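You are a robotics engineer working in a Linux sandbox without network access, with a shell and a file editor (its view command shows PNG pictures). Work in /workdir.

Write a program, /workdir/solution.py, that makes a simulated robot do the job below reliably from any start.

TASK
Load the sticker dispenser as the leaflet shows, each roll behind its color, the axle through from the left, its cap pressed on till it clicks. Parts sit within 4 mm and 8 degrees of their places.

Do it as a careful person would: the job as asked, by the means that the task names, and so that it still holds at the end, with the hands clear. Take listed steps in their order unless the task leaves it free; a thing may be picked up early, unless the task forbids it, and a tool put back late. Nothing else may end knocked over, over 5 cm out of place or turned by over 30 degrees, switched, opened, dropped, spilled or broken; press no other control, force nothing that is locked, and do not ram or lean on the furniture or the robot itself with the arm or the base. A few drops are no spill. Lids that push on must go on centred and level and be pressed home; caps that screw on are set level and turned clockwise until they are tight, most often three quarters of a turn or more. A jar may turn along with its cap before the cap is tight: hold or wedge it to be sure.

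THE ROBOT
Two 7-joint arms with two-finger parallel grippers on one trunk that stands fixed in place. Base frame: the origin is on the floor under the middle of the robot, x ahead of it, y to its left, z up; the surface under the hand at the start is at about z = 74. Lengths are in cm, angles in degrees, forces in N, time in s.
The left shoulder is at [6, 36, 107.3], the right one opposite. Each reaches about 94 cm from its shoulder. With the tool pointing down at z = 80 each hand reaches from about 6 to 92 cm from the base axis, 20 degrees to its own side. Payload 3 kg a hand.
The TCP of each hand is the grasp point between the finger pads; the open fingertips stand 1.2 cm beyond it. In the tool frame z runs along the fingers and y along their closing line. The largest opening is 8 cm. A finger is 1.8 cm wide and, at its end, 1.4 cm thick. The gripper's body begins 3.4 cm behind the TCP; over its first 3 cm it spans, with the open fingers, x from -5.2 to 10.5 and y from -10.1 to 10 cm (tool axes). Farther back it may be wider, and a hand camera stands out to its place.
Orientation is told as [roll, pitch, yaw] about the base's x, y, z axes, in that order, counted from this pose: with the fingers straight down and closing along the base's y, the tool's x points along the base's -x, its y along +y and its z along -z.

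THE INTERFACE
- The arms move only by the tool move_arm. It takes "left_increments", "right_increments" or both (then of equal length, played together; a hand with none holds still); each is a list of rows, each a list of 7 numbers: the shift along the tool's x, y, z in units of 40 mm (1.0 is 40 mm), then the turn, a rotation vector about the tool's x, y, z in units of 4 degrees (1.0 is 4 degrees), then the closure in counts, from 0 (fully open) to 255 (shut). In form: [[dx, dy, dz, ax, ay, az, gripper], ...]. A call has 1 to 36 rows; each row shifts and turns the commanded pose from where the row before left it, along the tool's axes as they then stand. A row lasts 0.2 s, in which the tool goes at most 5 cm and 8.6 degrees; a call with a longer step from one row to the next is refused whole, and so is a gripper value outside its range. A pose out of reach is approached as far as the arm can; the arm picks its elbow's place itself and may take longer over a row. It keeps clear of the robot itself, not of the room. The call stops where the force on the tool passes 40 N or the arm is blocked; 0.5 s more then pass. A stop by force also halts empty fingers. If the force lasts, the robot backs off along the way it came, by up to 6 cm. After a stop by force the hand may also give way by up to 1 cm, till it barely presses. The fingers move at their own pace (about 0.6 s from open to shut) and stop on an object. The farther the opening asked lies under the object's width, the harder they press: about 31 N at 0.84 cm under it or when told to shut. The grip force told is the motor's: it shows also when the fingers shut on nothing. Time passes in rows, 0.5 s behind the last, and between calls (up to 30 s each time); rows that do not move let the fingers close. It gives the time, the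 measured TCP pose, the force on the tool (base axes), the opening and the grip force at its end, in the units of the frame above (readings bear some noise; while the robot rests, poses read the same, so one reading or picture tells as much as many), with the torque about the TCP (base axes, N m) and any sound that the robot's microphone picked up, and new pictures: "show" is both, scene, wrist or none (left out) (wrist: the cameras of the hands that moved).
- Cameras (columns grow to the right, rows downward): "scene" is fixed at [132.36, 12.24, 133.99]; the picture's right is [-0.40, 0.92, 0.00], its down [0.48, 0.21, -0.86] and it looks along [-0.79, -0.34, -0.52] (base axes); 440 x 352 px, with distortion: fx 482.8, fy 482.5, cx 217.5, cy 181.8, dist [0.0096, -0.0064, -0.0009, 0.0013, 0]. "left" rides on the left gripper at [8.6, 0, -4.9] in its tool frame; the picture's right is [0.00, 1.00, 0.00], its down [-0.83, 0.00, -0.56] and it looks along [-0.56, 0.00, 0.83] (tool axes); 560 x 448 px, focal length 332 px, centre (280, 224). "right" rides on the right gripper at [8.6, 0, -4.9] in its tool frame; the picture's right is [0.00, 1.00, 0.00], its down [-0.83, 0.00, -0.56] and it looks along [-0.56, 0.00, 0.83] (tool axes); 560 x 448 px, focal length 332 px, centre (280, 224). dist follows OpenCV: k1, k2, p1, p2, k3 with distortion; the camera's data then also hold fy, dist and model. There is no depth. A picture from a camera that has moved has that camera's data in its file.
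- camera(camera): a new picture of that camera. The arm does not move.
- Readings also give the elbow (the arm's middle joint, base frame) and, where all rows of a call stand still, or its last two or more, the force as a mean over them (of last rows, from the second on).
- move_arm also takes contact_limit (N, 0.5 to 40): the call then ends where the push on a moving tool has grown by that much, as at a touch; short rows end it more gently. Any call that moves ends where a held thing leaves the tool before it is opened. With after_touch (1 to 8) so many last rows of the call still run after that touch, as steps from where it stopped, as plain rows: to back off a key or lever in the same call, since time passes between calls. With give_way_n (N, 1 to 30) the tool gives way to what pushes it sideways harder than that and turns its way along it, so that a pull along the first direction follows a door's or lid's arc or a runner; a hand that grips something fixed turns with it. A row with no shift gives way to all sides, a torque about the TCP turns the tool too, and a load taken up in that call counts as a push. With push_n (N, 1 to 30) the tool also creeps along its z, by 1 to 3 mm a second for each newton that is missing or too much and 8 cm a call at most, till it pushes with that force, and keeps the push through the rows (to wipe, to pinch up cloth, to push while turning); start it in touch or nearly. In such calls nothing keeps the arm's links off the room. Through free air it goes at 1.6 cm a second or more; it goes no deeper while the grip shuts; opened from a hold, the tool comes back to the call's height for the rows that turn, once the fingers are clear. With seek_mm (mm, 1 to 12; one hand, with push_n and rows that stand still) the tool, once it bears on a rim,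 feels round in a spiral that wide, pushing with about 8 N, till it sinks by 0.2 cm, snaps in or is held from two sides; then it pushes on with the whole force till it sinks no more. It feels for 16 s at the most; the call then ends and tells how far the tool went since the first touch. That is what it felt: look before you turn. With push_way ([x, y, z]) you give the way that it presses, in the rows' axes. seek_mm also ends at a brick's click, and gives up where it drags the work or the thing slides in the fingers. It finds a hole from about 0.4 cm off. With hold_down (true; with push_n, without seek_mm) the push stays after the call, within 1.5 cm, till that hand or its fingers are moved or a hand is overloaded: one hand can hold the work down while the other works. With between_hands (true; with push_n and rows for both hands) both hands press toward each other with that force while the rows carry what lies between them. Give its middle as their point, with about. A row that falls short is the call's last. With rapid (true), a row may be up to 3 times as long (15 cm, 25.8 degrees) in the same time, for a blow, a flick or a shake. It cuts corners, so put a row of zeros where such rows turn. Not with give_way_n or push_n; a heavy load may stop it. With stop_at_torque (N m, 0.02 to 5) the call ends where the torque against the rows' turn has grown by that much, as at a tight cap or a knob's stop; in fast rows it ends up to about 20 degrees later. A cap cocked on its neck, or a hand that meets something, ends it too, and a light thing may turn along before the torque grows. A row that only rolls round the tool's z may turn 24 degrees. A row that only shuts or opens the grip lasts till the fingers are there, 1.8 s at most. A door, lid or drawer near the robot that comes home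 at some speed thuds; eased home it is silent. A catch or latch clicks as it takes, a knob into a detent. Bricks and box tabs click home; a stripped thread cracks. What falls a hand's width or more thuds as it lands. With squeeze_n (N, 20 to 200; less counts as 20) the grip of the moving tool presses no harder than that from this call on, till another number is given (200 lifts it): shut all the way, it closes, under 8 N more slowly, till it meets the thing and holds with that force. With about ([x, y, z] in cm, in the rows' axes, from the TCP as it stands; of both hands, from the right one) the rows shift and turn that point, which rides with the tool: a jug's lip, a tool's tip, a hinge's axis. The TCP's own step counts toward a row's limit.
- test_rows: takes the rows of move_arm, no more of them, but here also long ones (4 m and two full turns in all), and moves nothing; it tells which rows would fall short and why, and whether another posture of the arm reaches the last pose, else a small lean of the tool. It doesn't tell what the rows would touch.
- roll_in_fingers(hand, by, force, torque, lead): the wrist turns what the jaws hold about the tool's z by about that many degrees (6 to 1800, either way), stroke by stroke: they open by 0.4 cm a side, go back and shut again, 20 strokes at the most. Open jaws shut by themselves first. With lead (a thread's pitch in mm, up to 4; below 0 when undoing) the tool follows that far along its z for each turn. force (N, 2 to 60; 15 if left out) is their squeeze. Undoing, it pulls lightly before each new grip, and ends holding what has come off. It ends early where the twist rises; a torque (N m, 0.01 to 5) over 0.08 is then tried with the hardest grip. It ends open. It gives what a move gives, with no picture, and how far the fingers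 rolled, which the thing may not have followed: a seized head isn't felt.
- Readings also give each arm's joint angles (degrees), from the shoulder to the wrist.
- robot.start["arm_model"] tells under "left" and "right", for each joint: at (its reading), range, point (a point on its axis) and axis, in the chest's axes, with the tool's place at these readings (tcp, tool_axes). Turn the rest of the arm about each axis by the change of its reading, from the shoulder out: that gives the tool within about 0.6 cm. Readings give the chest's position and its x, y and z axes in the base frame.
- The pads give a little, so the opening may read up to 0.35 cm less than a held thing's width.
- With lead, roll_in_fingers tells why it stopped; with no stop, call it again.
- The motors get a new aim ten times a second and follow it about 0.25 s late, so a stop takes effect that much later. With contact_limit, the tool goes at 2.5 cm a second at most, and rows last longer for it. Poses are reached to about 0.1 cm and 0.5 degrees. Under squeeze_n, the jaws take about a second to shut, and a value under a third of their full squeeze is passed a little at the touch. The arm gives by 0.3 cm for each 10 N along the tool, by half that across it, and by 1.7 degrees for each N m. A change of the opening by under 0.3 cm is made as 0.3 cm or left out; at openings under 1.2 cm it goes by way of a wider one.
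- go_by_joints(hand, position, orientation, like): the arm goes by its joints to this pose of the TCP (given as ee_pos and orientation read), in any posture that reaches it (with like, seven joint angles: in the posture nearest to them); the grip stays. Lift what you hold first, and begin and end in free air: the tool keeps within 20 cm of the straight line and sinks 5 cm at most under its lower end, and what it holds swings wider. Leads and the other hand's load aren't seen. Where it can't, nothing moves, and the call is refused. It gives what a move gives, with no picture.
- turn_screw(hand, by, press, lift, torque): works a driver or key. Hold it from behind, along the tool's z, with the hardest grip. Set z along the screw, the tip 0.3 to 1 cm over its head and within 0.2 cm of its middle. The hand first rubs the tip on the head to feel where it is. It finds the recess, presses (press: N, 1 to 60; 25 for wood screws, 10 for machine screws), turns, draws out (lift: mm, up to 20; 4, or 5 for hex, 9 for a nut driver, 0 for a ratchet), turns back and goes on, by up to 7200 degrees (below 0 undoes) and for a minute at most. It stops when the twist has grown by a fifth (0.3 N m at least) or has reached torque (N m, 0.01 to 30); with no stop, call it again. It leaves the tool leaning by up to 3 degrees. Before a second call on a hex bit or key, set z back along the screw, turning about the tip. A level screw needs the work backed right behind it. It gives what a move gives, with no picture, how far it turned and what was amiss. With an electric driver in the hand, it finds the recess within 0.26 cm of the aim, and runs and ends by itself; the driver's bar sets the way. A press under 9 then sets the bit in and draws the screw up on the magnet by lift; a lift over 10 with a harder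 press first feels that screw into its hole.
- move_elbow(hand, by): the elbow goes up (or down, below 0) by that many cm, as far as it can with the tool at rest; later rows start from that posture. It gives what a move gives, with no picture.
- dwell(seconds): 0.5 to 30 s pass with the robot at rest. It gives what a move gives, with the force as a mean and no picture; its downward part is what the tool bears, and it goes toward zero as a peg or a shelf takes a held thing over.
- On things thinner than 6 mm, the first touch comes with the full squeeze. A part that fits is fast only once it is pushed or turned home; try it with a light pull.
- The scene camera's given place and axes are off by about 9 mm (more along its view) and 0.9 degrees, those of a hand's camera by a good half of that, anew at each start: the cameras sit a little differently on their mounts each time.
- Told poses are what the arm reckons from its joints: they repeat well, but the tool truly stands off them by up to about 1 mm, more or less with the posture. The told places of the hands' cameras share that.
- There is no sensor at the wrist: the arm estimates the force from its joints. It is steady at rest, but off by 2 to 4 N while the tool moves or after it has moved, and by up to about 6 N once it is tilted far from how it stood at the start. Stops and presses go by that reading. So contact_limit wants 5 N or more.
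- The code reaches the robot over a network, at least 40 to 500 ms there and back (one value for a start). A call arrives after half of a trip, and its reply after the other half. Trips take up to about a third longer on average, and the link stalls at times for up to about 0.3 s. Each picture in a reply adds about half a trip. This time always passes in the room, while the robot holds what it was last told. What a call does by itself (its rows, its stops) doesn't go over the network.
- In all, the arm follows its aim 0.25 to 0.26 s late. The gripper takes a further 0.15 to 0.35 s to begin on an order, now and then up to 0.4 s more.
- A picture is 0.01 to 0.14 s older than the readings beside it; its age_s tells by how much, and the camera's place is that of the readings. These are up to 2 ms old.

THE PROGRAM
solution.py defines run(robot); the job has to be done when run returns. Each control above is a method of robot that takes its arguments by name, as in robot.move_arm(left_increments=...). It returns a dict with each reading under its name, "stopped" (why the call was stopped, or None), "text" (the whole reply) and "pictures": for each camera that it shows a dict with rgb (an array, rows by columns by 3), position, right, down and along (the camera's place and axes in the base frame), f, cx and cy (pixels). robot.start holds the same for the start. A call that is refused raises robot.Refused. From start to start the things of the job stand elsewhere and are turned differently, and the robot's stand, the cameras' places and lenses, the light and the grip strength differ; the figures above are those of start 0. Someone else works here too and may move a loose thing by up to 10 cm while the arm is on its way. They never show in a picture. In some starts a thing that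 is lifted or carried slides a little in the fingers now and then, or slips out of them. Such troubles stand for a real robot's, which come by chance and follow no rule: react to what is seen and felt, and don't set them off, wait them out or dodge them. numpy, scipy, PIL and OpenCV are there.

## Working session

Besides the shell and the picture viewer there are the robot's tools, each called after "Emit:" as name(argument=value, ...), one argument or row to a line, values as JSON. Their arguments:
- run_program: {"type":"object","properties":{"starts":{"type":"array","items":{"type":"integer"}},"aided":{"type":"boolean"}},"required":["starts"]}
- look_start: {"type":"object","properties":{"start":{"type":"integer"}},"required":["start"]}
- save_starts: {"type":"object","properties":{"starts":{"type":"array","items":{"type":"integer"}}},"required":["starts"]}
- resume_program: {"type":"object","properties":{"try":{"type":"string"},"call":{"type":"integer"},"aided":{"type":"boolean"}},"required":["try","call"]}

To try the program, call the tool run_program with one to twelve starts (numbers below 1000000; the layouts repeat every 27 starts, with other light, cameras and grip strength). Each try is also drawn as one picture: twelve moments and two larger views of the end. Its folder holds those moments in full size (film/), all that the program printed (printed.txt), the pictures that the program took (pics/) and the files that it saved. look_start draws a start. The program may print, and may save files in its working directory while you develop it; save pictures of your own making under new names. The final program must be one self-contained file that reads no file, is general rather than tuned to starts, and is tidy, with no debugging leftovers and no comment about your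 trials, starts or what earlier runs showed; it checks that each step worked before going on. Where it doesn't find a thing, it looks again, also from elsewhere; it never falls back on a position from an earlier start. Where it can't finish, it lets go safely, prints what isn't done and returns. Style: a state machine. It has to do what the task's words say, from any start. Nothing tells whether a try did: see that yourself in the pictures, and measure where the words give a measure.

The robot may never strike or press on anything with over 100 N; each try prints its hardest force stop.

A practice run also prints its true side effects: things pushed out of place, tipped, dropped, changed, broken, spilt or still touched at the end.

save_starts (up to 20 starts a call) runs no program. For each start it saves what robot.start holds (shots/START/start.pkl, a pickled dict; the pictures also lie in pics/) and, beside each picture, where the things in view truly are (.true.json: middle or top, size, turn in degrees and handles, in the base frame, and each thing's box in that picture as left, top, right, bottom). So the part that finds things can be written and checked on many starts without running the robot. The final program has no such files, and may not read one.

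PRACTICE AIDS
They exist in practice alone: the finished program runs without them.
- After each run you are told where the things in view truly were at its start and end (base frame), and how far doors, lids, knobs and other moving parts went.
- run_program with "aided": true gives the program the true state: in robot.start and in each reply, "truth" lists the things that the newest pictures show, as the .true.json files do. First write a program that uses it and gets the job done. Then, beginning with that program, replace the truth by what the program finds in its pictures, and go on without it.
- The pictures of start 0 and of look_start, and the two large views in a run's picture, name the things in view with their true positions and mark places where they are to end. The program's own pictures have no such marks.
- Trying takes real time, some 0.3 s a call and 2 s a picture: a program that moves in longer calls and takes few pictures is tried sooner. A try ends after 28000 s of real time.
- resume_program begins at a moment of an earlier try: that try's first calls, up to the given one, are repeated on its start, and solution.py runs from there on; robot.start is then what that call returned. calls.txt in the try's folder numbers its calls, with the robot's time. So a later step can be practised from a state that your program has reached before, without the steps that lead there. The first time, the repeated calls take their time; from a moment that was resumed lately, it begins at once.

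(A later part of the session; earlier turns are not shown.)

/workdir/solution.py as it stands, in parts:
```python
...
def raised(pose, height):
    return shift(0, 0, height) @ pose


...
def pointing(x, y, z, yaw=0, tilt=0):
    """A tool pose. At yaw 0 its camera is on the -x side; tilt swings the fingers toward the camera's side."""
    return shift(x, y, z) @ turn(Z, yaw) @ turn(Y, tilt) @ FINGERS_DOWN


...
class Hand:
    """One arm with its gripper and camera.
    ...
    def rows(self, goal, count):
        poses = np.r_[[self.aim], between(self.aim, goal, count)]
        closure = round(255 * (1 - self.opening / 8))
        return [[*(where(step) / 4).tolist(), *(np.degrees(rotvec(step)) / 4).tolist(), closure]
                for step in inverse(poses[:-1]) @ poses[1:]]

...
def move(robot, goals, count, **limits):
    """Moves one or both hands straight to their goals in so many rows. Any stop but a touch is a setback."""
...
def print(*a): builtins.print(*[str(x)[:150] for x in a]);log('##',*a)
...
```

Emit:
run_program(
  starts=[149,150,151,152,153,154,155,156,157,158,159,160],
  aided=true,
)

```text
start 149: the program ran to its end; ended at 634 s after 351 calls; force stops 0; side effects: none; picture: runs/025_start149/film.png
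truly, at the start (base frame, cm): dispenser frame middle [61.1, -22.1, 77.0], turned 15.0 degrees; green sticker roll middle [31.2, -15.6, 77.7], turned -36.0 degrees; yellow sticker roll middle [43.2, -15.9, 77.7], turned -36.0 degrees; red sticker roll middle [37.2, -15.8, 77.7], turned -35.0 degrees; spacer plate middle [76.6, -8.6, 78.3], turned 179.0 degrees; spacer plate middle [72.1, -8.5, 78.3], turned 179.0 degrees; dispenser axle middle [59.4, -7.6, 76.3], turned -91.0 degrees; guide bar middle [35.0, -6.1, 74.7], turned -32.0 degrees; axle cap middle [44.0, -2.4, 75.0], turned 106.0 degrees; leaflet middle [55.8, -41.7, 87.3], turned 177.0 degrees
truly, at the end (base frame, cm): dispenser frame middle [56.1, -18.0, 77.0], turned -15.0 degrees; green sticker roll middle [52.6, -15.6, 78.4], turned 75.0 degrees; yellow sticker roll middle [56.3, -16.6, 78.3], turned 75.0 degrees; red sticker roll middle [60.2, -17.7, 78.4], turned 75.0 degrees; spacer plate middle [58.4, -17.2, 78.9], turned 165.0 degrees; spacer plate middle [54.6, -16.2, 78.9], turned 165.0 degrees; dispenser axle middle [56.3, -16.7, 78.3], turned 75.0 degrees; guide bar middle [55.3, -21.3, 77.3], turned -15.0 degrees; axle cap middle [63.4, -18.6, 78.3], turned -105.0 degrees
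Setback in GRASP: the cap is not in the fingers
The dispenser is loaded.

start 150: the program ran to its end; ended at 432 s after 302 calls; force stops 0; side effects: none; picture: runs/025_start150/film.png
truly, at the start (base frame, cm): dispenser frame middle [58.9, -23.0, 77.0], turned -109.0 degrees; green sticker roll middle [28.8, -16.5, 77.7], turned -38.0 degrees; yellow sticker roll middle [40.8, -17.2, 77.7], turned -38.0 degrees; red sticker roll middle [34.8, -16.9, 77.7], turned -37.0 degrees; spacer plate middle [74.4, -11.0, 78.3], turned 177.0 degrees; spacer plate middle [69.9, -10.7, 78.3], turned 177.0 degrees; dispenser axle middle [57.2, -9.4, 76.3], turned -93.0 degrees; guide bar middle [46.3, -5.6, 74.7], turned -88.0 degrees; axle cap middle [52.5, -3.1, 75.0], turned 57.0 degrees; leaflet middle [52.4, -44.2, 87.3], turned 178.0 degrees
truly, at the end (base frame, cm): dispenser frame middle [54.1, -22.0, 77.0], turned -15.0 degrees; green sticker roll middle [50.5, -19.6, 78.3], turned -105.0 degrees; yellow sticker roll middle [54.6, -20.7, 78.3], turned 75.0 degrees; red sticker roll middle [58.4, -21.8, 78.3], turned -105.0 degrees; spacer plate middle [56.4, -21.2, 78.9], turned 165.0 degrees; spacer plate middle [52.5, -20.1, 78.9], turned -15.0 degrees; dispenser axle middle [54.3, -20.6, 78.3], turned 75.0 degrees; guide bar middle [53.2, -25.3, 77.3], turned -15.0 degrees; axle cap middle [61.3, -22.6, 78.3], turned -105.0 degrees
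The dispenser is loaded.

start 151: the program ran to its end; ended at 417 s after 281 calls; force stops 0; side effects: none; picture: runs/025_start151/film.png
truly, at the start (base frame, cm): dispenser frame middle [63.6, -17.9, 77.0], turned -65.0 degrees; green sticker roll middle [32.6, -16.2, 77.7], turned -31.0 degrees; yellow sticker roll middle [44.6, -15.5, 77.7], turned -31.0 degrees; red sticker roll middle [38.6, -15.9, 77.7], turned -30.0 degrees; spacer plate middle [77.3, -5.4, 78.3], turned -176.0 degrees; spacer plate middle [72.8, -5.7, 78.3], turned -176.0 degrees; dispenser axle middle [60.0, -5.9, 76.3], turned -86.0 degrees; guide bar middle [61.5, 4.7, 74.7], turned -85.0 degrees; axle cap middle [51.2, 2.7, 75.0], turned 109.0 degrees; leaflet middle [61.2, -41.0, 87.3], turned -179.0 degrees
truly, at the end (base frame, cm): dispenser frame middle [58.2, -19.9, 77.0], turned -15.0 degrees; green sticker roll middle [54.7, -17.5, 78.4], turned -105.0 degrees; yellow sticker roll middle [58.5, -18.6, 78.4], turned 75.0 degrees; red sticker roll middle [62.4, -19.6, 78.4], turned 75.0 degrees; spacer plate middle [56.6, -18.0, 78.9], turned 165.0 degrees; spacer plate middle [60.5, -19.1, 78.9], turned 165.0 degrees; dispenser axle middle [58.4, -18.5, 78.3], turned 75.0 degrees; guide bar middle [57.3, -23.2, 77.3], turned 165.0 degrees; axle cap middle [65.4, -20.5, 78.3], turned -105.0 degrees
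The dispenser is loaded.

start 152: the program ran to its end; ended at 478 s after 330 calls; force stops 0; side effects: none; picture: runs/025_start152/film.png
truly, at the start (base frame, cm): dispenser frame middle [78.8, -5.8, 77.0], turned 43.0 degrees; green sticker roll middle [52.5, -20.6, 77.7], turned 3.0 degrees; yellow sticker roll middle [61.9, -13.2, 77.7], turned 3.0 degrees; red sticker roll middle [57.2, -16.9, 77.7], turned 4.0 degrees; spacer plate middle [83.1, 13.6, 78.3], turned -142.0 degrees; spacer plate middle [79.6, 10.8, 78.3], turned -142.0 degrees; dispenser axle middle [69.2, 3.4, 76.3], turned -52.0 degrees; guide bar middle [54.7, 6.2, 74.7], turned -164.0 degrees; axle cap middle [55.2, -2.7, 75.0], turned 22.0 degrees; leaflet middle [86.2, -24.7, 87.3], turned -138.0 degrees
truly, at the end (base frame, cm): dispenser frame middle [46.5, -6.8, 77.0], turned -60.0 degrees; green sticker roll middle [45.7, -2.6, 78.3], turned 30.0 degrees; yellow sticker roll middle [47.8, -6.1, 78.4], turned 30.0 degrees; red sticker roll middle [49.7, -9.5, 78.3], turned -150.0 degrees; spacer plate middle [48.7, -7.8, 78.9], turned -60.0 degrees; spacer plate middle [46.7, -4.3, 78.9], turned 120.0 degrees; dispenser axle middle [47.7, -5.9, 78.3], turned 30.0 degrees; guide bar middle [43.6, -8.5, 77.3], turned 120.0 degrees; axle cap middle [51.3, -12.2, 78.3], turned 30.0 degrees
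Setback in GRASP: stopped in row 6 (right hand): the held thing left the tool; the commanded pose is now the measured one
The dispenser is loaded.

start 153: the program ran to its end; ended at 578 s after 379 calls; force stops 0; side effects: none; picture: runs/025_start153/film.png
truly, at the start (base frame, cm): dispenser frame middle [69.1, -12.5, 77.0], turned -143.0 degrees; green sticker roll middle [40.8, -10.5, 77.7], turned -30.0 degrees; yellow sticker roll middle [52.7, -9.4, 77.7], turned -30.0 degrees; red sticker roll middle [46.8, -9.9, 77.7], turned -29.0 degrees; spacer plate middle [85.1, 1.5, 78.3], turned -175.0 degrees; spacer plate middle [80.7, 1.1, 78.3], turned -175.0 degrees; dispenser axle middle [67.9, 0.6, 76.3], turned -85.0 degrees; guide bar middle [67.9, 12.2, 74.7], turned -102.0 degrees; axle cap middle [50.9, 2.4, 75.0], turned 99.0 degrees; leaflet middle [68.2, -33.5, 87.3], turned -176.0 degrees
truly, at the end (base frame, cm): dispenser frame middle [42.0, 6.0, 77.0], turned -90.0 degrees; green sticker roll middle [43.4, 10.0, 78.4], turned 0.0 degrees; yellow sticker roll middle [43.4, 6.2, 78.4], turned 0.0 degrees; red sticker roll middle [43.4, 2.1, 78.4], turned 0.0 degrees; spacer plate middle [43.4, 4.0, 78.9], turned -90.0 degrees; spacer plate middle [43.4, 8.0, 78.9], turned 90.0 degrees; dispenser axle middle [43.4, 6.1, 78.3], turned 0.0 degrees; guide bar middle [38.6, 5.9, 77.3], turned -90.0 degrees; axle cap middle [43.4, -1.2, 78.3], turned -180.0 degrees
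Setback in CARRY: it found no way there; nothing moved
Setback in CARRY: no free way for the right arm
Setback in INSERT: the right hand met something on its way
Setback in INSERT: the right hand met something on its way
The dispenser is loaded.

start 154: the program ran to its end; ended at 635 s after 345 calls; force stops 0; side effects: none; picture: runs/025_start154/film.png
truly, at the start (base frame, cm): dispenser frame middle [67.0, -19.6, 77.0], turned -7.0 degrees; green sticker roll middle [27.7, -15.2, 77.7], turned -37.0 degrees; yellow sticker roll middle [39.6, -15.6, 77.7], turned -37.0 degrees; red sticker roll middle [33.6, -15.4, 77.7], turned -36.0 degrees; spacer plate middle [73.1, -8.7, 78.3], turned 178.0 degrees; spacer plate middle [68.6, -8.6, 78.3], turned 178.0 degrees; dispenser axle middle [55.9, -7.5, 76.3], turned -92.0 degrees; guide bar middle [57.2, 5.5, 74.7], turned 16.0 degrees; axle cap middle [50.6, -21.4, 75.0], turned 166.0 degrees; leaflet middle [60.1, -37.6, 87.3], turned 175.0 degrees
truly, at the end (base frame, cm): dispenser frame middle [42.0, 1.9, 77.0], turned 90.0 degrees; green sticker roll middle [40.6, -2.0, 78.4], turned 180.0 degrees; yellow sticker roll middle [40.6, 2.0, 78.3], turned 180.0 degrees; red sticker roll middle [40.6, 6.2, 78.4], turned 180.0 degrees; spacer plate middle [40.6, 0.0, 78.9], turned 90.0 degrees; spacer plate middle [40.6, 4.0, 78.9], turned 90.0 degrees; dispenser axle middle [40.6, 1.8, 78.3], turned 180.0 degrees; guide bar middle [45.4, 1.9, 77.3], turned 90.0 degrees; axle cap middle [40.6, 9.1, 78.3], turned 0.0 degrees
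Setback in GRASP: stopped in row 4 (left hand): the held thing left the tool; the commanded pose is now the measured one
Setback in GRASP: stopped in row 5 (left hand): the held thing left the tool; the commanded pose is now the measured one
The dispenser is loaded.

start 155: the program ran to its end; ended at 439 s after 296 calls; force stops 1, the hardest at 88 N; side effects: none; picture: runs/025_start155/film.png
truly, at the start (base frame, cm): dispenser frame middle [55.5, -28.2, 77.0], turned 31.0 degrees; green sticker roll middle [29.2, -24.0, 77.7], turned -35.0 degrees; yellow sticker roll middle [41.2, -24.1, 77.7], turned -35.0 degrees; red sticker roll middle [35.2, -24.0, 77.7], turned -34.0 degrees; spacer plate middle [74.5, -16.2, 78.3], turned 180.0 degrees; spacer plate middle [70.0, -16.2, 78.3], turned 180.0 degrees; dispenser axle middle [57.2, -15.5, 76.3], turned -90.0 degrees; guide bar middle [62.7, -4.4, 74.7], turned 37.0 degrees; axle cap middle [53.4, -8.9, 75.0], turned -57.0 degrees; leaflet middle [56.9, -50.1, 87.3], turned 177.0 degrees
truly, at the end (base frame, cm): dispenser frame middle [40.1, -5.8, 77.0], turned 179.0 degrees; green sticker roll middle [44.1, -7.3, 78.4], turned -91.0 degrees; yellow sticker roll middle [40.0, -7.2, 78.4], turned -91.0 degrees; red sticker roll middle [36.2, -7.1, 78.4], turned 89.0 degrees; spacer plate middle [38.1, -7.1, 78.9], turned 179.0 degrees; spacer plate middle [42.1, -7.2, 78.9], turned -1.0 degrees; dispenser axle middle [40.2, -7.2, 78.3], turned -91.0 degrees; guide bar middle [40.2, -2.4, 77.3], turned -1.0 degrees; axle cap middle [32.9, -7.0, 78.3], turned -91.0 degrees
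Setback in RELEASE: stopped (left hand): the force on the tool passed its limit at 88 N (the readings are from after the stop); the commanded pose is 
The dispenser is loaded.

start 156: the program ran to its end; ended at 502 s after 294 calls; force stops 0; side effects: none; picture: runs/025_start156/film.png
truly, at the start (base frame, cm): dispenser frame middle [58.3, -20.4, 77.0], turned 75.0 degrees; green sticker roll middle [32.9, -14.5, 77.7], turned -37.0 degrees; yellow sticker roll middle [44.8, -15.0, 77.7], turned -38.0 degrees; red sticker roll middle [38.9, -14.7, 77.7], turned -36.0 degrees; spacer plate middle [78.4, -8.5, 78.3], turned 177.0 degrees; spacer plate middle [73.9, -8.3, 78.3], turned 177.0 degrees; dispenser axle middle [61.2, -7.1, 76.3], turned -93.0 degrees; guide bar middle [41.8, 2.4, 74.7], turned 87.0 degrees; axle cap middle [49.0, -1.1, 75.0], turned 101.0 degrees; leaflet middle [62.0, -41.6, 87.3], turned 177.0 degrees
truly, at the end (base frame, cm): dispenser frame middle [57.9, -18.0, 77.0], turned 165.0 degrees; green sticker roll middle [61.5, -20.4, 78.3], turned -105.0 degrees; yellow sticker roll middle [57.5, -19.3, 78.4], turned -105.0 degrees; red sticker roll middle [53.7, -18.3, 78.3], turned 75.0 degrees; spacer plate middle [55.6, -18.9, 78.9], turned -15.0 degrees; spacer plate middle [59.5, -19.8, 78.9], turned -15.0 degrees; dispenser axle middle [57.7, -19.4, 78.3], turned -105.0 degrees; guide bar middle [58.8, -14.7, 77.3], turned 165.0 degrees; axle cap middle [50.7, -17.5, 78.3], turned 75.0 degrees
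The dispenser is loaded.

start 157: the program ran to its end; ended at 420 s after 277 calls; force stops 0; side effects: none; picture: runs/025_start157/film.png
truly, at the start (base frame, cm): dispenser frame middle [60.9, -24.8, 77.0], turned 93.0 degrees; green sticker roll middle [35.3, -22.7, 77.7], turned -30.0 degrees; yellow sticker roll middle [47.2, -21.6, 77.7], turned -30.0 degrees; red sticker roll middle [41.3, -22.2, 77.7], turned -29.0 degrees; spacer plate middle [79.6, -10.7, 78.3], turned -175.0 degrees; spacer plate middle [75.2, -11.1, 78.3], turned -175.0 degrees; dispenser axle middle [62.4, -11.6, 76.3], turned -85.0 degrees; guide bar middle [62.8, -2.3, 74.7], turned 22.0 degrees; axle cap middle [46.5, -5.6, 75.0], turned 124.0 degrees; leaflet middle [58.4, -45.4, 87.3], turned -175.0 degrees
truly, at the end (base frame, cm): dispenser frame middle [38.0, -6.0, 77.0], turned 105.0 degrees; green sticker roll middle [37.6, -10.2, 78.3], turned -165.0 degrees; yellow sticker roll middle [36.6, -6.3, 78.4], turned -165.0 degrees; red sticker roll middle [35.6, -2.7, 78.4], turned 15.0 degrees; spacer plate middle [37.1, -8.3, 78.9], turned 105.0 degrees; spacer plate middle [36.1, -4.5, 78.9], turned 105.0 degrees; dispenser axle middle [36.6, -6.5, 78.3], turned -165.0 degrees; guide bar middle [41.3, -5.2, 77.3], turned 105.0 degrees; axle cap middle [34.8, 0.5, 78.3], turned 15.0 degrees
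The dispenser is loaded.

start 158: the program ran to its end; ended at 802 s after 501 calls; force stops 0; side effects: none; picture: runs/025_start158/film.png
truly, at the start (base frame, cm): dispenser frame middle [62.9, -20.4, 77.0], turned -153.0 degrees; green sticker roll middle [33.2, -15.9, 77.7], turned -34.0 degrees; yellow sticker roll middle [45.2, -15.6, 77.7], turned -34.0 degrees; red sticker roll middle [39.2, -15.8, 77.7], turned -33.0 degrees; spacer plate middle [78.3, -7.0, 78.3], turned -179.0 degrees; spacer plate middle [73.8, -7.1, 78.3], turned -179.0 degrees; dispenser axle middle [61.0, -6.7, 76.3], turned -89.0 degrees; guide bar middle [56.6, 2.0, 74.7], turned -165.0 degrees; axle cap middle [46.1, -5.4, 75.0], turned 140.0 degrees; leaflet middle [64.1, -39.9, 87.3], turned -179.0 degrees
truly, at the end (base frame, cm): dispenser frame middle [59.3, -18.4, 77.0], turned -15.0 degrees; green sticker roll middle [55.9, -16.0, 78.3], turned 75.0 degrees; yellow sticker roll middle [59.8, -17.1, 78.4], turned 75.0 degrees; red sticker roll middle [63.4, -18.1, 78.3], turned 75.0 degrees; spacer plate middle [57.7, -16.5, 78.9], turned 165.0 degrees; spacer plate middle [61.6, -17.5, 78.9], turned -15.0 degrees; dispenser axle middle [59.5, -17.0, 78.3], turned 75.0 degrees; guide bar middle [58.5, -21.7, 77.3], turned -15.0 degrees; axle cap middle [66.6, -19.0, 78.3], turned 75.0 degrees
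Setback in GRASP: stopped in row 5 (left hand): the held thing left the tool; the commanded pose is now the measured one
Setback in INSERT: the axle does not go in
Setback in VERIFY: the axle is not to be seen in its place
Setback in GRASP: stopped in row 2 (right hand): the held thing left the tool; the commanded pose is now the measured one
Setback in GRASP: stopped in row 5 (right hand): the held thing left the tool; the commanded pose is now the measured one
The dispenser is loaded.

start 159: the program ran to its end; ended at 498 s after 306 calls; force stops 0; side effects: none; picture: runs/025_start159/film.png
truly, at the start (base frame, cm): dispenser frame middle [56.1, -27.6, 77.0], turned 87.0 degrees; green sticker roll middle [27.7, -21.3, 77.7], turned -37.0 degrees; yellow sticker roll middle [39.7, -21.8, 77.7], turned -37.0 degrees; red sticker roll middle [33.7, -21.6, 77.7], turned -36.0 degrees; spacer plate middle [73.2, -15.2, 78.3], turned 178.0 degrees; spacer plate middle [68.7, -15.0, 78.3], turned 178.0 degrees; dispenser axle middle [56.0, -13.9, 76.3], turned -92.0 degrees; guide bar middle [54.6, -6.5, 74.7], turned -147.0 degrees; axle cap middle [36.9, -10.7, 75.0], turned -50.0 degrees; leaflet middle [47.8, -48.7, 87.3], turned -180.0 degrees
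truly, at the end (base frame, cm): dispenser frame middle [51.8, -24.0, 77.0], turned 165.0 degrees; green sticker roll middle [55.3, -26.3, 78.3], turned -105.0 degrees; yellow sticker roll middle [51.3, -25.3, 78.4], turned -105.0 degrees; red sticker roll middle [47.8, -24.4, 78.4], turned 75.0 degrees; spacer plate middle [49.6, -24.8, 78.9], turned 166.0 degrees; spacer plate middle [53.4, -25.8, 78.9], turned -15.0 degrees; dispenser axle middle [51.7, -25.4, 78.3], turned -105.0 degrees; guide bar middle [52.6, -20.7, 77.3], turned -15.0 degrees; axle cap middle [44.6, -23.5, 78.3], turned 75.0 degrees
Setback in CARRY: stopped (right hand): the held thing left the tool; the commanded pose is now the measured one
The dispenser is loaded.

start 160: the program ran to its end; ended at 460 s after 284 calls; force stops 0; side effects: none; picture: runs/025_start160/film.png
truly, at the start (base frame, cm): dispenser frame middle [63.2, -20.6, 77.0], turned -162.0 degrees; green sticker roll middle [36.4, -15.3, 77.7], turned -38.0 degrees; yellow sticker roll middle [48.4, -15.9, 77.7], turned -38.0 degrees; red sticker roll middle [42.4, -15.6, 77.7], turned -37.0 degrees; spacer plate middle [82.0, -9.8, 78.3], turned 177.0 degrees; spacer plate middle [77.5, -9.5, 78.3], turned 177.0 degrees; dispenser axle middle [64.8, -8.2, 76.3], turned -93.0 degrees; guide bar middle [72.7, 3.8, 74.7], turned -30.0 degrees; axle cap middle [57.8, -1.9, 75.0], turned -97.0 degrees; leaflet middle [52.1, -41.4, 87.3], turned 175.0 degrees
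truly, at the end (base frame, cm): dispenser frame middle [48.0, 0.1, 77.0], turned 90.0 degrees; green sticker roll middle [46.6, -3.9, 78.3], turned 0.0 degrees; yellow sticker roll middle [46.6, 0.1, 78.4], turned 180.0 degrees; red sticker roll middle [46.6, 4.2, 78.4], turned 0.0 degrees; spacer plate middle [46.5, 2.1, 78.9], turned 89.0 degrees; spacer plate middle [46.6, -1.9, 78.9], turned 90.0 degrees; dispenser axle middle [46.6, -0.1, 78.3], turned 180.0 degrees; guide bar middle [51.4, 0.1, 77.3], turned -90.0 degrees; axle cap middle [46.6, 7.2, 78.3], turned 180.0 degrees
The dispenser is loaded.
```

```bash
cd /workdir && grep -n -B22 -A22 "88 N" runs/025_start155/log.txt | cut -c1-200 | head -70
```

```text
200-  168 mo r 250.1 [64.19, -15.64, 85.35] F [-0.3, -0.1, -1.9] g 2.09   
201-  169 mo r 251.2 [64.2, -15.62, 88.34] F [0.4, -0.3, -2.0] g 2.09   
202-CARRY
203-  170 go r 252.6 [47.13, -7.36, 88.48] F [0.7, -1.1, -2.1] g 2.09 [32, 10, 3, 137, -1, 33, -144]  
204-TRACK 28 carr frame  0.40 moved [ 0.01  0.07 -0.  ] [ 0.  -0.  -0.1] err [0.09 0.08 0.05] yaw 0.1 tilt -0.0/0 
205-  173 mo r 254.6 [47.22, -7.4, 88.47] F [0.4, 0.0, -1.9] g 2.09   
206-BACK_UP
207-  174 mo r 256.6 [62.69, -7.45, 85.53] F [0.4, -0.1, -1.4] g 2.09   
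208-  175 mo l 258.3 [42.01, 29.96, 130.02] F [-0.4, -0.7, -0.2] g 3.04   
209-  176 go l 261.6 [30.86, -7.57, 87.45] F [2.9, -1.7, 0.2] g 3.04 [65, 12, 2, 139, -76, 38, -47]  
210-  178 mo l 266.8 [30.85, -7.58, 78.55] F [2.7, -0.2, -1.3] g 3.04   
211-  179 mo l 267.9 [32.28, -7.55, 78.46] F [2.2, -0.5, -0.8] g 3.04   
212-INSERT
213-  180 mo r 271.2 [62.67, -7.35, 78.48] F [-0.1, -0.1, -2.4] g 2.09   
214-  181 mo r 272.0 [62.63, -7.49, 78.43] F [-0.4, -0.9, -1.3] g 2.09   
215-  182 mo r 272.8 [62.74, -7.4, 78.51] F [-0.9, -2.0, -1.3] g 2.09   
216-  183 mo r 273.5 [62.72, -7.41, 78.46] F [-0.1, -0.4, -1.7] g 2.09   
217-  184 mo r 280.3 [47.19, -7.51, 78.45] F [1.0, 1.8, -2.1] g 2.09   
218-RELEASE
219-  185 mo r 281.2 [47.19, -7.51, 78.45] F [0.8, 0.3, -1.2] g 3.39   
220-  186 mo l 282.0 [30.83, -7.59, 78.48] F [2.4, -1.7, 0.7] g 3.04   
221-  187 mo l 283.1 [30.77, -7.54, 81.28] F [3.3, -2.1, -0.9] g 3.04   
222:  188 go l 284.4 [32.81, -3.03, 80.78] F [2.8, -1.9, 0.4] g 3.04 [66, 21, -2, 139, -84, 42, -28] stopped (left hand): the force on the tool passed its limit at 88 N (the readings are from 
223:## Setback in RELEASE: stopped (left hand): the force on the tool passed its limit at 88 N (the readings are from after the stop); the commanded pose is now the measured one
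224-RECOVER
225-  190 mo r 286.2 [47.29, -7.43, 78.51] F [0.4, 0.4, -1.0] g 3.39   
226-  191 go l 289.7 [42.0, 30.02, 129.99] F [-0.5, -1.2, -1.8] g 3.04 [9, -32, 0, 116, 0, 96, 10]  
227-  193 mo r 292.5 [47.16, -7.47, 87.53] F [0.2, -0.7, -1.4] g 3.39   
228-SEARCH
229-  194 go r 297.6 [33.11, -7.52, 97.15] F [1.1, -0.2, -1.6] g 3.39 [44, -16, 1, 151, 7, 50, 40]  
230-  196 mo r 299.8 [33.11, -7.52, 97.15] F [1.0, -0.2, -1.5] g 7.96   
231-  198 go r 302.1 [36.62, -13.57, 97.14] F [0.8, 0.3, -1.2] g 7.96 [37, -17, 1, 152, -3, 51, -21]  
232-  201 go r 305.4 [43.66, -13.6, 97.13] F [0.8, -0.1, -1.4] g 7.96 [33, -10, 0, 146, -10, 44, -80]  
233-  204 go r 308.7 [47.17, -7.52, 97.16] F [0.0, -1.7, -0.5] g 7.96 [37, -2, -2, 139, -7, 38, -140]  
234-LOCATE 29 axle 4 0.56 [0.0, 0.0, 0.13, 0.14, 0.56, [0.45]] err [ 0.03  0.18 -0.02] yaw 1.3 tilt 0.9/90 [40.27 -7.38 78.28]
235-SEARCH
236-PLAN
237-PLANNED cap right turn[0] 0 [53.35 -9.03 75.76] -> [ 54.   -27.    74.06] 150 1s
238-APPROACH
239-  207 go r 316.9 [53.34, -9.04, 84.74] F [1.4, -0.1, -0.7] g 7.96 [24, 28, 2, 113, 13, 59, -156]  
240-TRACK 30 appr cap  0.37 moved [-0.    0.07 -0.08] [0. 0. 0.] err [ 0.06 -0.03  0.02] yaw 19.4 tilt 90.0/0 
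241-GRASP
242-  210 mo r 318.8 [53.37, -8.96, 84.74] F [0.8, 0.1, -0.9] g 7.96   
243-  211 mo r 320.0 [53.35, -8.93, 84.73] F [0.8, 0.2, -1.0] g 3.96   
244-  212 mo r 324.1 [53.51, -8.92, 75.8] F [1.0, 0.6, 0.2] g 3.96   
245-  213 mo r 324.9 [53.36, -8.93, 75.78] F [1.5, 0.5, -0.5] g 3.96   
```

```bash
cd /workdir && grep -n -B10 -A60 "found no way" runs/025_start153/log.txt | cut -c1-200 | head -100
```

```text
72-  69 mo r 111.0 [85.09, 1.55, 89.9] F [-0.2, -1.3, 0.8] g 7.9   
73-  70 mo r 111.9 [85.09, 1.54, 89.89] F [-0.3, -1.2, 0.8] g 7.9   
74-  71 mo r 116.1 [85.13, 1.52, 80.95] F [-1.1, -0.3, 1.9] g 7.9   
75-  72 mo r 117.0 [85.1, 1.54, 80.83] F [-0.4, -0.7, 1.9] g 7.9   
76-  73 mo r 117.8 [85.18, 1.42, 80.85] F [-0.8, -0.9, 1.5] g 7.9   
77-  74 mo r 118.6 [85.09, 1.64, 80.85] F [-0.5, -0.2, 1.5] g 7.9   
78-  75 mo r 120.2 [85.1, 1.64, 80.86] F [-0.4, -0.6, 4.2] g 7.0   
79-  76 mo r 122.2 [85.07, 1.61, 89.75] F [0.0, 0.2, 1.2] g 7.0   
80-  77 mo r 123.2 [85.04, 1.68, 92.76] F [-1.3, -0.8, 2.1] g 7.0   
81-CARRY
82:  REFUSED go_by_joints it found no way there; nothing moved
83:  REFUSED go_by_joints it found no way there; nothing moved
84:  REFUSED go_by_joints it found no way there; nothing moved
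85:  REFUSED go_by_joints it found no way there; nothing moved
86-  78 go r 125.6 [85.0, 1.71, 102.7] F [-0.8, -0.3, 0.6] g 7.0 [25, 54, 4, 52, -20, 45, -148]  
87:  REFUSED go_by_joints it found no way there; nothing moved
88:## Setback in CARRY: it found no way there; nothing moved
89-RECOVER
90-  80 mo r 128.4 [85.01, 1.71, 102.78] F [-0.5, -0.2, 0.3] g 7.0   
91-CARRY
92:  REFUSED go_by_joints it found no way there; nothing moved
93:  REFUSED go_by_joints it found no way there; nothing moved
94:  REFUSED go_by_joints it found no way there; nothing moved
95:  REFUSED go_by_joints it found no way there; nothing moved
96:  REFUSED go_by_joints it found no way there; nothing moved
97:  REFUSED go_by_joints it found no way there; nothing moved
98-## Setback in CARRY: no free way for the right arm
99-RECOVER
100-  81 mo r 130.2 [85.01, 1.71, 102.78] F [-0.5, -0.2, 0.2] g 7.0   
101-PUT_BACK
102-  82 go r 131.4 [85.19, 1.51, 92.77] F [0.9, 0.7, 2.4] g 7.0 [25, 61, 2, 55, -22, 36, -145]  
103-  84 mo r 138.0 [85.13, 1.5, 81.0] F [0.0, 0.8, 0.7] g 7.0   
104-  85 mo r 139.2 [85.13, 1.5, 81.0] F [0.1, 0.8, 0.7] g 7.99   
105-  86 mo r 141.4 [85.14, 1.49, 92.95] F [-0.4, -0.3, 2.3] g 7.99   
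106-SEARCH
107-  87 go r 146.1 [43.25, -21.85, 107.95] F [1.9, -0.4, -0.1] g 7.99 [19, -3, -3, 120, 9, 99, 15]  
108-  90 go r 149.1 [61.8, -19.0, 108.5] F [-0.8, -0.1, 0.1] g 7.99 [18, 18, -3, 90, 4, 92, 15]  
109-  93 go r 153.0 [53.81, -15.65, 108.26] F [-0.2, -0.4, -0.1] g 7.99 [18, 1, 5, 113, 0, 77, -57]  
110-  96 go r 156.9 [41.98, -27.97, 129.98] F [0.9, 0.3, 1.3] g 7.99 [12, -31, 1, 115, 0, 96, 12]  
111-  98 go l 160.2 [43.46, 2.32, 108.19] F [0.1, 1.3, -1.4] g 7.99 [28, 9, 6, 104, 18, 95, 19]  
112-  101 go l 163.0 [59.71, 7.45, 108.94] F [0.7, -0.5, 0.2] g 7.99 [24, 20, 3, 87, 5, 88, 5]  
113-  104 go l 166.2 [48.81, -6.46, 110.61] F [-0.9, 0.7, -1.5] g 7.99 [40, 10, 2, 100, 9, 74, -36]  
114-LOCATE 8 right plate 6 0.56 [0.56, 0.56, 0.55, 0.24, 0.19, [0.56, 0.25, 0.36, 0.28]] err [-0.06  0.15 -0.21] yaw 0.3 tilt -0.3/0 [85.27  1.46 78.09]
115-SEARCH
116-PLAN
117-PLANNED right plate left  3 [85.26  1.45 80.59] -> [42.02  6.   74.02] -90 0s
118-APPROACH
119-  107 go l 175.2 [85.3, 1.49, 89.56] F [1.2, -0.1, 0.1] g 7.99 [24, 61, 1, 57, -29, 36, -130]  
120-TRACK 9 appr right plate  0.47 moved [ 0.16 -0.19  0.  ] [ 0.   0.  -0.4] err [ 0.1  -0.04 -0.21] yaw -0.0 tilt -0.3/0 
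121-GRASP
122-  110 mo l 177.4 [85.05, 1.61, 89.62] F [0.8, 1.5, 1.3] g 7.99   
123-  111 mo l 178.3 [85.05, 1.63, 89.61] F [0.6, 1.3, 1.5] g 7.99   
124-  112 mo l 182.5 [85.0, 1.63, 80.61] F [-0.7, 1.6, 0.5] g 7.99   
125-  113 mo l 183.4 [85.09, 1.68, 80.59] F [-1.1, 3.3, 0.1] g 7.99   
126-  114 mo l 185.1 [85.1, 1.68, 80.6] F [-1.0, 2.9, -0.1] g 7.0   
127-  115 mo l 186.9 [85.09, 1.64, 89.52] F [1.4, 0.5, -1.3] g 7.0   
128-  116 mo l 188.0 [85.08, 1.68, 92.5] F [0.3, 0.8, -1.0] g 7.0   
129-CARRY
130-  117 go l 191.3 [43.38, 4.03, 90.41] F [-0.1, 0.2, -1.2] g 7.0 [47, 18, 0, 120, -23, 69, -29]  
131-TRACK 10 carr right plate held 0.51 moved [0.05 0.01 0.28] [ 0.1 -0.1  0.1] err [ 0.11 -0.13 -0.12] yaw -0.2 tilt -0.2/0 PRIOR err [ 0.06 -0.14 -0.39] yaw -0.3 tilt -0.2/0
132-TRACK 11 carr frame  0.48 moved [ 0.09 -0.03 -0.  ] [0.  0.  0.3] err [ 0.09 -0.01  0.02] yaw 0.2 tilt 0.0/0 
133-  120 mo l 193.6 [43.41, 3.93, 90.38] F [-0.5, -0.4, -0.8] g 7.0   
134-INSERT
135-  121 mo l 197.1 [43.39, 3.95, 83.7] F [2.0, -1.1, 0.0] g 7.0   
136-  122 mo l 197.9 [43.4, 3.96, 83.73] F [0.5, 0.0, -1.0] g 7.0   
137-  123 mo l 198.7 [43.43, 3.9, 83.71] F [1.0, -1.3, -1.4] g 7.0   
138-  124 mo l 200.4 [43.46, 3.89, 81.49] F [-0.2, 0.4, 0.6] g 7.0   
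139-RELEASE
140-  125 mo l 202.1 [43.46, 3.89, 81.49] F [0.0, 0.2, 0.8] g 7.9   
141-  126 mo l 203.9 [43.4, 3.84, 90.4] F [-0.6, -1.6, -1.6] g 7.9   
142-VERIFY
143-  127 mo l 204.8 [43.4, 3.84, 90.37] F [-0.6, -1.5, -1.6] g 7.9   
144-  128 mo l 205.6 [43.4, 3.84, 90.37] F [-0.6, -1.6, -1.6] g 7.9   
145-TRACK 12 veri frame  0.43 moved [ 0.02 -0.03 -0.  ] [ 0.   0.  -0.2] err [ 0.11 -0.04  0.02] yaw -0.0 tilt 0.0/0 
146-TRACK 13 veri right plate  0.47 moved [-0.03 -0.06 -0.11] [0.2 0.7 0.1] err [ 0.07 -0.06 -0.08] yaw 0.3 tilt -0.7/0 
147-PLAN
148-PLANNED green roll left  0 [ 40.79 -10.52  78.38] -> [41.96  5.89 74.02] -90 0s
149-APPROACH
150-  130 go l 209.0 [40.85, -10.52, 87.4] F [0.3, 0.3, -1.6] g 7.9 [51, 22, 2, 121, -2, 37, -121]  
151-TRACK 14 appr green roll  0.58 moved [-0.1   0.13 -0.  ] [ 0.  -0.   0.1] err [-0.11  0.11  0.02] yaw 35.3 tilt 0.0/90 
152-GRASP
153-  133 mo l 211.3 [40.7, -10.46, 87.38] F [-0.1, -1.0, -1.1] g 7.9   
154-  134 mo l 212.3 [40.67, -10.41, 87.37] F [-0.7, -1.5, -0.9] g 7.2   
155-  135 mo l 216.6 [40.7, -10.41, 78.38] F [-0.1, -0.5, -0.2] g 7.2   
156-  136 mo l 218.5 [40.68, -10.41, 78.37] F [0.2, -0.2, 0.1] g 5.54   
157-  137 mo l 220.3 [40.69, -10.37, 87.37] F [-0.4, 1.3, -3.2] g 5.54   
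```

```bash
cd /workdir && sed -n '185,189p' runs/025_start155/calls.txt | cut -c1-700; echo; grep -n "PLANNED right plate" runs/025_start153/log.txt; grep -n -B14 -A8 "met something" runs/025_start153/log.txt | cut -c1-200 | head -70
```

```text
185 281.2 s move_arm
186 282.0 s move_arm
187 283.1 s move_arm
188 284.4 s go_by_joints
189 285.4 s dwell

67:PLANNED right plate right  3 [85.19  1.46 80.83] -> [42.02  6.   74.02] -90 0s
117:PLANNED right plate left  3 [85.26  1.45 80.59] -> [42.02  6.   74.02] -90 0s
373-  303 mo r 478.7 [67.84, 12.32, 75.98] F [0.2, 0.0, 1.6] g 3.35   
374-  304 mo r 479.6 [67.82, 12.15, 76.03] F [0.0, -1.4, 0.6] g 3.35   
375-  305 mo r 480.4 [67.82, 12.21, 75.94] F [0.1, -1.0, 1.6] g 3.35   
376-  306 mo r 481.6 [67.87, 12.25, 75.93] F [0.2, -1.6, 1.5] g 1.33   
377-  307 mo r 483.4 [67.83, 12.22, 84.91] F [0.5, -0.9, 0.6] g 1.33   
378-  308 mo r 484.5 [67.85, 12.23, 87.93] F [-0.2, -0.8, -0.3] g 1.33   
379-CARRY
380-  309 go r 487.4 [38.54, 5.97, 86.54] F [0.1, 0.7, -0.2] g 1.33 [50, 16, 3, 131, -2, 33, -37]  
381-TRACK 40 carr guide bar held 0.34 moved [ 1.06 -0.01  0.27] [ 0.   0.7 -0. ] err [ 1.13 -0.06  0.22] yaw -0.1 tilt -0.4/0 PRIOR err [ 0.07 -0.05 -0.06] yaw -0.1 tilt 0.3/0
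382-## SLID guide bar
383-TRACK 41 carr frame  0.27 moved [ 0.01 -0.01 -0.  ] [-0. -0.  0.] err [-0.02 -0.02  0.02] yaw -0.0 tilt 0.0/0 
384-  312 mo r 489.8 [38.55, 7.11, 86.29] F [0.0, -1.3, -0.2] g 1.33   
385-INSERT
386-  313 mo r 492.0 [38.6, 7.24, 83.81] F [-0.8, 0.0, 3.4] g 1.33  row 8 (right hand): TOUCH, as far along as the tool got 
387:## Setback in INSERT: the right hand met something on its way
388-RECOVER
389-  314 mo r 492.8 [38.55, 7.09, 83.82] F [0.6, -0.6, 2.2] g 1.33   
390-  315 mo r 493.8 [38.56, 6.99, 86.29] F [1.2, -1.3, -0.8] g 1.33   
391-CARRY
392-  316 mo r 494.7 [38.57, 6.99, 86.28] F [1.0, -1.3, -0.8] g 1.33   
393-TRACK 42 carr guide bar held 0.33 moved [ 0.28  0.   -0.17] [-0.  -1.7 -0.1] err [ 1.44 -0.07 -0.05] yaw -0.1 tilt 2.1/1 PRIOR err [ 1.16 -0.08  0.16] yaw -0.0 tilt 0.5/1
394-## SLID guide bar
395-TRACK 43 carr frame  0.24 moved [ 0. -0. -0.] [-0. -0.  0.] err [-0.01 -0.02  0.02] yaw -0.0 tilt 0.0/0 
396-  318 mo r 495.9 [38.57, 7.27, 86.54] F [0.7, -0.2, -0.1] g 1.33   
397-INSERT
398-  319 mo r 498.2 [38.58, 7.24, 83.79] F [0.2, 0.2, 1.8] g 1.33  row 8 (right hand): TOUCH, as far along as the tool got 
399:## Setback in INSERT: the right hand met something on its way
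400-RECOVER
401-  320 mo r 499.0 [38.57, 7.25, 83.79] F [0.2, 0.2, 1.8] g 1.33   
402-  321 mo r 500.0 [38.5, 7.32, 86.52] F [0.2, -1.1, -0.1] g 1.33   
403-PUT_BACK
404-  322 go r 503.1 [68.1, 13.5, 87.93] F [0.4, -1.0, -0.3] g 1.33 [38, 61, 1, 51, 0, 67, -40]  
405-  324 mo r 505.1 [68.1, 13.53, 87.86] F [0.4, -1.0, -0.4] g 1.33   
406-  325 mo r 505.9 [68.08, 13.53, 87.97] F [0.7, -0.4, -0.4] g 1.33   
407-  326 mo r 506.7 [68.09, 13.51, 87.8] F [1.2, 0.1, -0.3] g 1.33   
```

View /workdir/runs/025_start155/film.png

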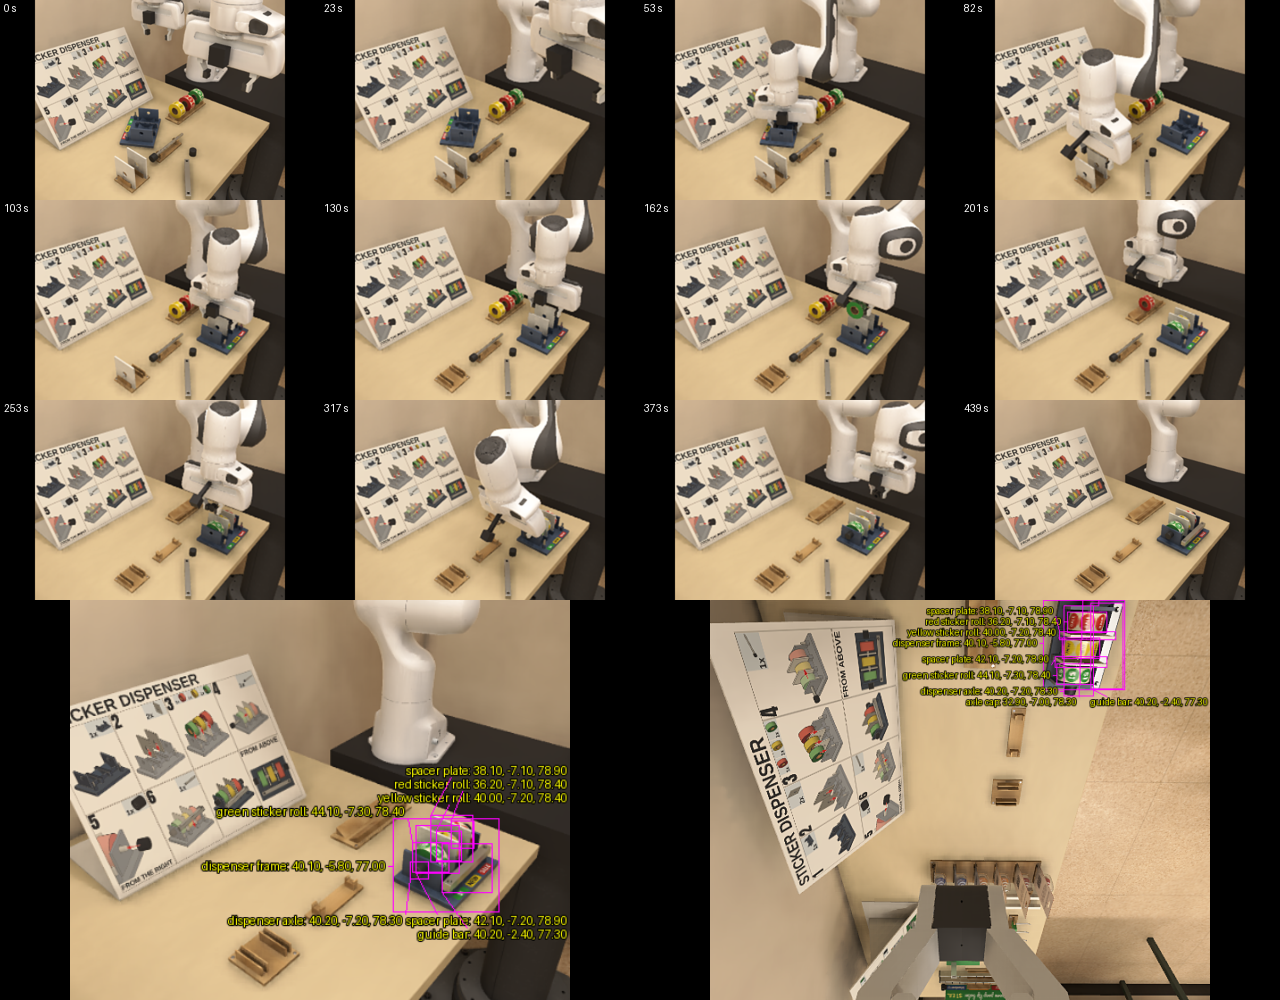

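```bash
cd /workdir && cat src/[a-g]_*.py > solution.py && cat >> solution.py <<'E'
def run(robot):
    h=Hand(robot,'left',pointing(42,30,130));h.opening=3
    print(robot.test_rows(left_increments=h.rows(raised(h.aim,9),6)))
    r=move(robot,{h:raised(h.aim,9)},6);print({k:v for k,v in r.items() if k!='text'});print(r['text'])
    h.aim=h.pose
    r=move(robot,{h:raised(h.aim,6)},6,show='scene');print(r['text'][:400])
E
```

```text
(no output)
```

Emit:
resume_program(
  try="025_start155",
  call=186,
)

```text
start 155: the program ran to its end; ended at 284 s after 3 calls; force stops 0; side effects: none; picture: runs/026_start155/film.png
truly, at the start (base frame, cm): dispenser frame middle [55.5, -28.2, 77.0], turned 31.0 degrees; green sticker roll middle [29.2, -24.0, 77.7], turned -35.0 degrees; yellow sticker roll middle [41.2, -24.1, 77.7], turned -35.0 degrees; red sticker roll middle [35.2, -24.0, 77.7], turned -34.0 degrees; spacer plate middle [74.5, -16.2, 78.3], turned 180.0 degrees; spacer plate middle [70.0, -16.2, 78.3], turned 180.0 degrees; dispenser axle middle [57.2, -15.5, 76.3], turned -90.0 degrees; guide bar middle [62.7, -4.4, 74.7], turned 37.0 degrees; axle cap middle [53.4, -8.9, 75.0], turned -57.0 degrees; leaflet middle [56.9, -50.1, 87.3], turned 177.0 degrees
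truly, at the end (base frame, cm): dispenser frame middle [40.0, -6.0, 77.0], turned -180.0 degrees; spacer plate middle [38.0, -7.4, 78.9], turned -180.0 degrees; spacer plate middle [42.0, -7.4, 78.9], turned 0.0 degrees; dispenser axle middle [40.1, -7.4, 78.3], turned -90.0 degrees; guide bar middle [62.7, -4.4, 74.7], turned 37.0 degrees; axle cap middle [53.4, -8.9, 75.0], turned -57.0 degrees; leaflet middle [56.9, -50.1, 87.3], turned 177.0 degrees
(row 3: the arm would meet the other arm; short by 1.5 cm and 0.0 degrees; no clear posture reaches the last pose from here; it does with the tool turned by [0.0, -30.0, 0.0] degrees about the base axes)', 'pictures': {}}
{'stopped': None, 'time_s': 283.2, 'left_ee_pos': [30.78, -7.57, 81.33], 'left_orientation': [0.0, 40.1, -179.9], 'left_wrist_force': [3.1, -1.7, -0.9], 'left_moment': [0.13, 0.33, -0.32], 'left_finger_gap': 3.04, 'left_grip_force': 0.0, 'left_joint angles': [64.7, 21.3, 1.7, 135.7, -84.3, 37.0, -37.2], 'left_elbow': [14.0, 18.62, 133.8], 'left hand out of reach, approached as far as the arm can': 'row 3 (row 3: the arm would meet the other arm; short by 1.5 cm and 0.0 degrees)', 'right_ee_pos': [47.17, -7.49, 78.46], 'right_orientation': [0.3, 0.3, -179.9], 'right_wrist_force': [0.7, 0.6, -1.2], 'right_moment': [-0.05, 0.04, 0.03], 'right_finger_gap': 3.39, 'right_grip_force': 0.1, 'right_joint angles': [34.4, 24.6, 0.2, 135.9, -1.6, 19.4, -144.0], 'right_elbow': [23.01, -24.29, 132.58], "left joints allow a turn about the tool's z of": [60.0, -70.0], 'chest position': [0.01, -0.0, 107.29], 'chest axes': [[1.0, 0.0, 0.0], [0.0, 1.0, 0.0], [0.0, 0.0, 1.0]], 'pictures': {}}
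time_s: 283.2
left_ee_pos: [30.78, -7.57, 81.33]
left_orientation: [0.0, 40.1, -179.9]
left_wrist_force: [3.1, -1.7, -0.9]
left_moment: [0.13, 0.33, -0.32]
left_finger_gap: 3.04
left_grip_force: 0.0
left_joint angles: [64.7, 21.3, 1.7, 135.7, -84.3, 37.0, -37.2]
left_elbow: [14.0, 18.62, 133.8]
left hand out of reach, approached as far as the arm can: row 3 (row 3: the arm would meet the other arm; short by 1.5 cm and 0.0 degrees)
right_ee_pos: [47.17, -7.49, 78.46]
right_orientation: [0.3, 0.3, -179.9]
right_wrist_force: [0.7, 0.6, -1.2]
right_moment: [-0.05, 0.04, 0.03]
right_finger_gap: 3.39
right_grip_force: 0.1
right_joint angles: [34.4, 24.6, 0.2, 135.9, -1.6, 19.4, -144.0]
right_elbow: [23.01, -24.29, 132.58]
left joints allow a turn about the tool's z of: [60.0, -70.0]
chest position: [0.01, -0.0, 107.29]
chest axes: [[1.0, 0.0, 0.0], [0.0, 1.0, 0.0], [0.0, 0.0, 1.0]]
time_s: 283.9
left_ee_pos: [30.78, -7.57, 81.32]
left_orientation: [0.0, 40.1, -179.9]
left_wrist_force: [3.1, -1.7, -0.9]
left_moment: [0.12, 0.34, -0.32]
left_finger_gap: 3.04
left_grip_force: 0.1
left_joint angles: [64.7, 21.3, 1.6, 135.6, -84.3, 37.0, -37.2]
left_elbow: [14.0, 18.62, 133.8]
left hand out of reach, approached as far as the arm can: row 1 (row 1: the arm would meet the other arm
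```

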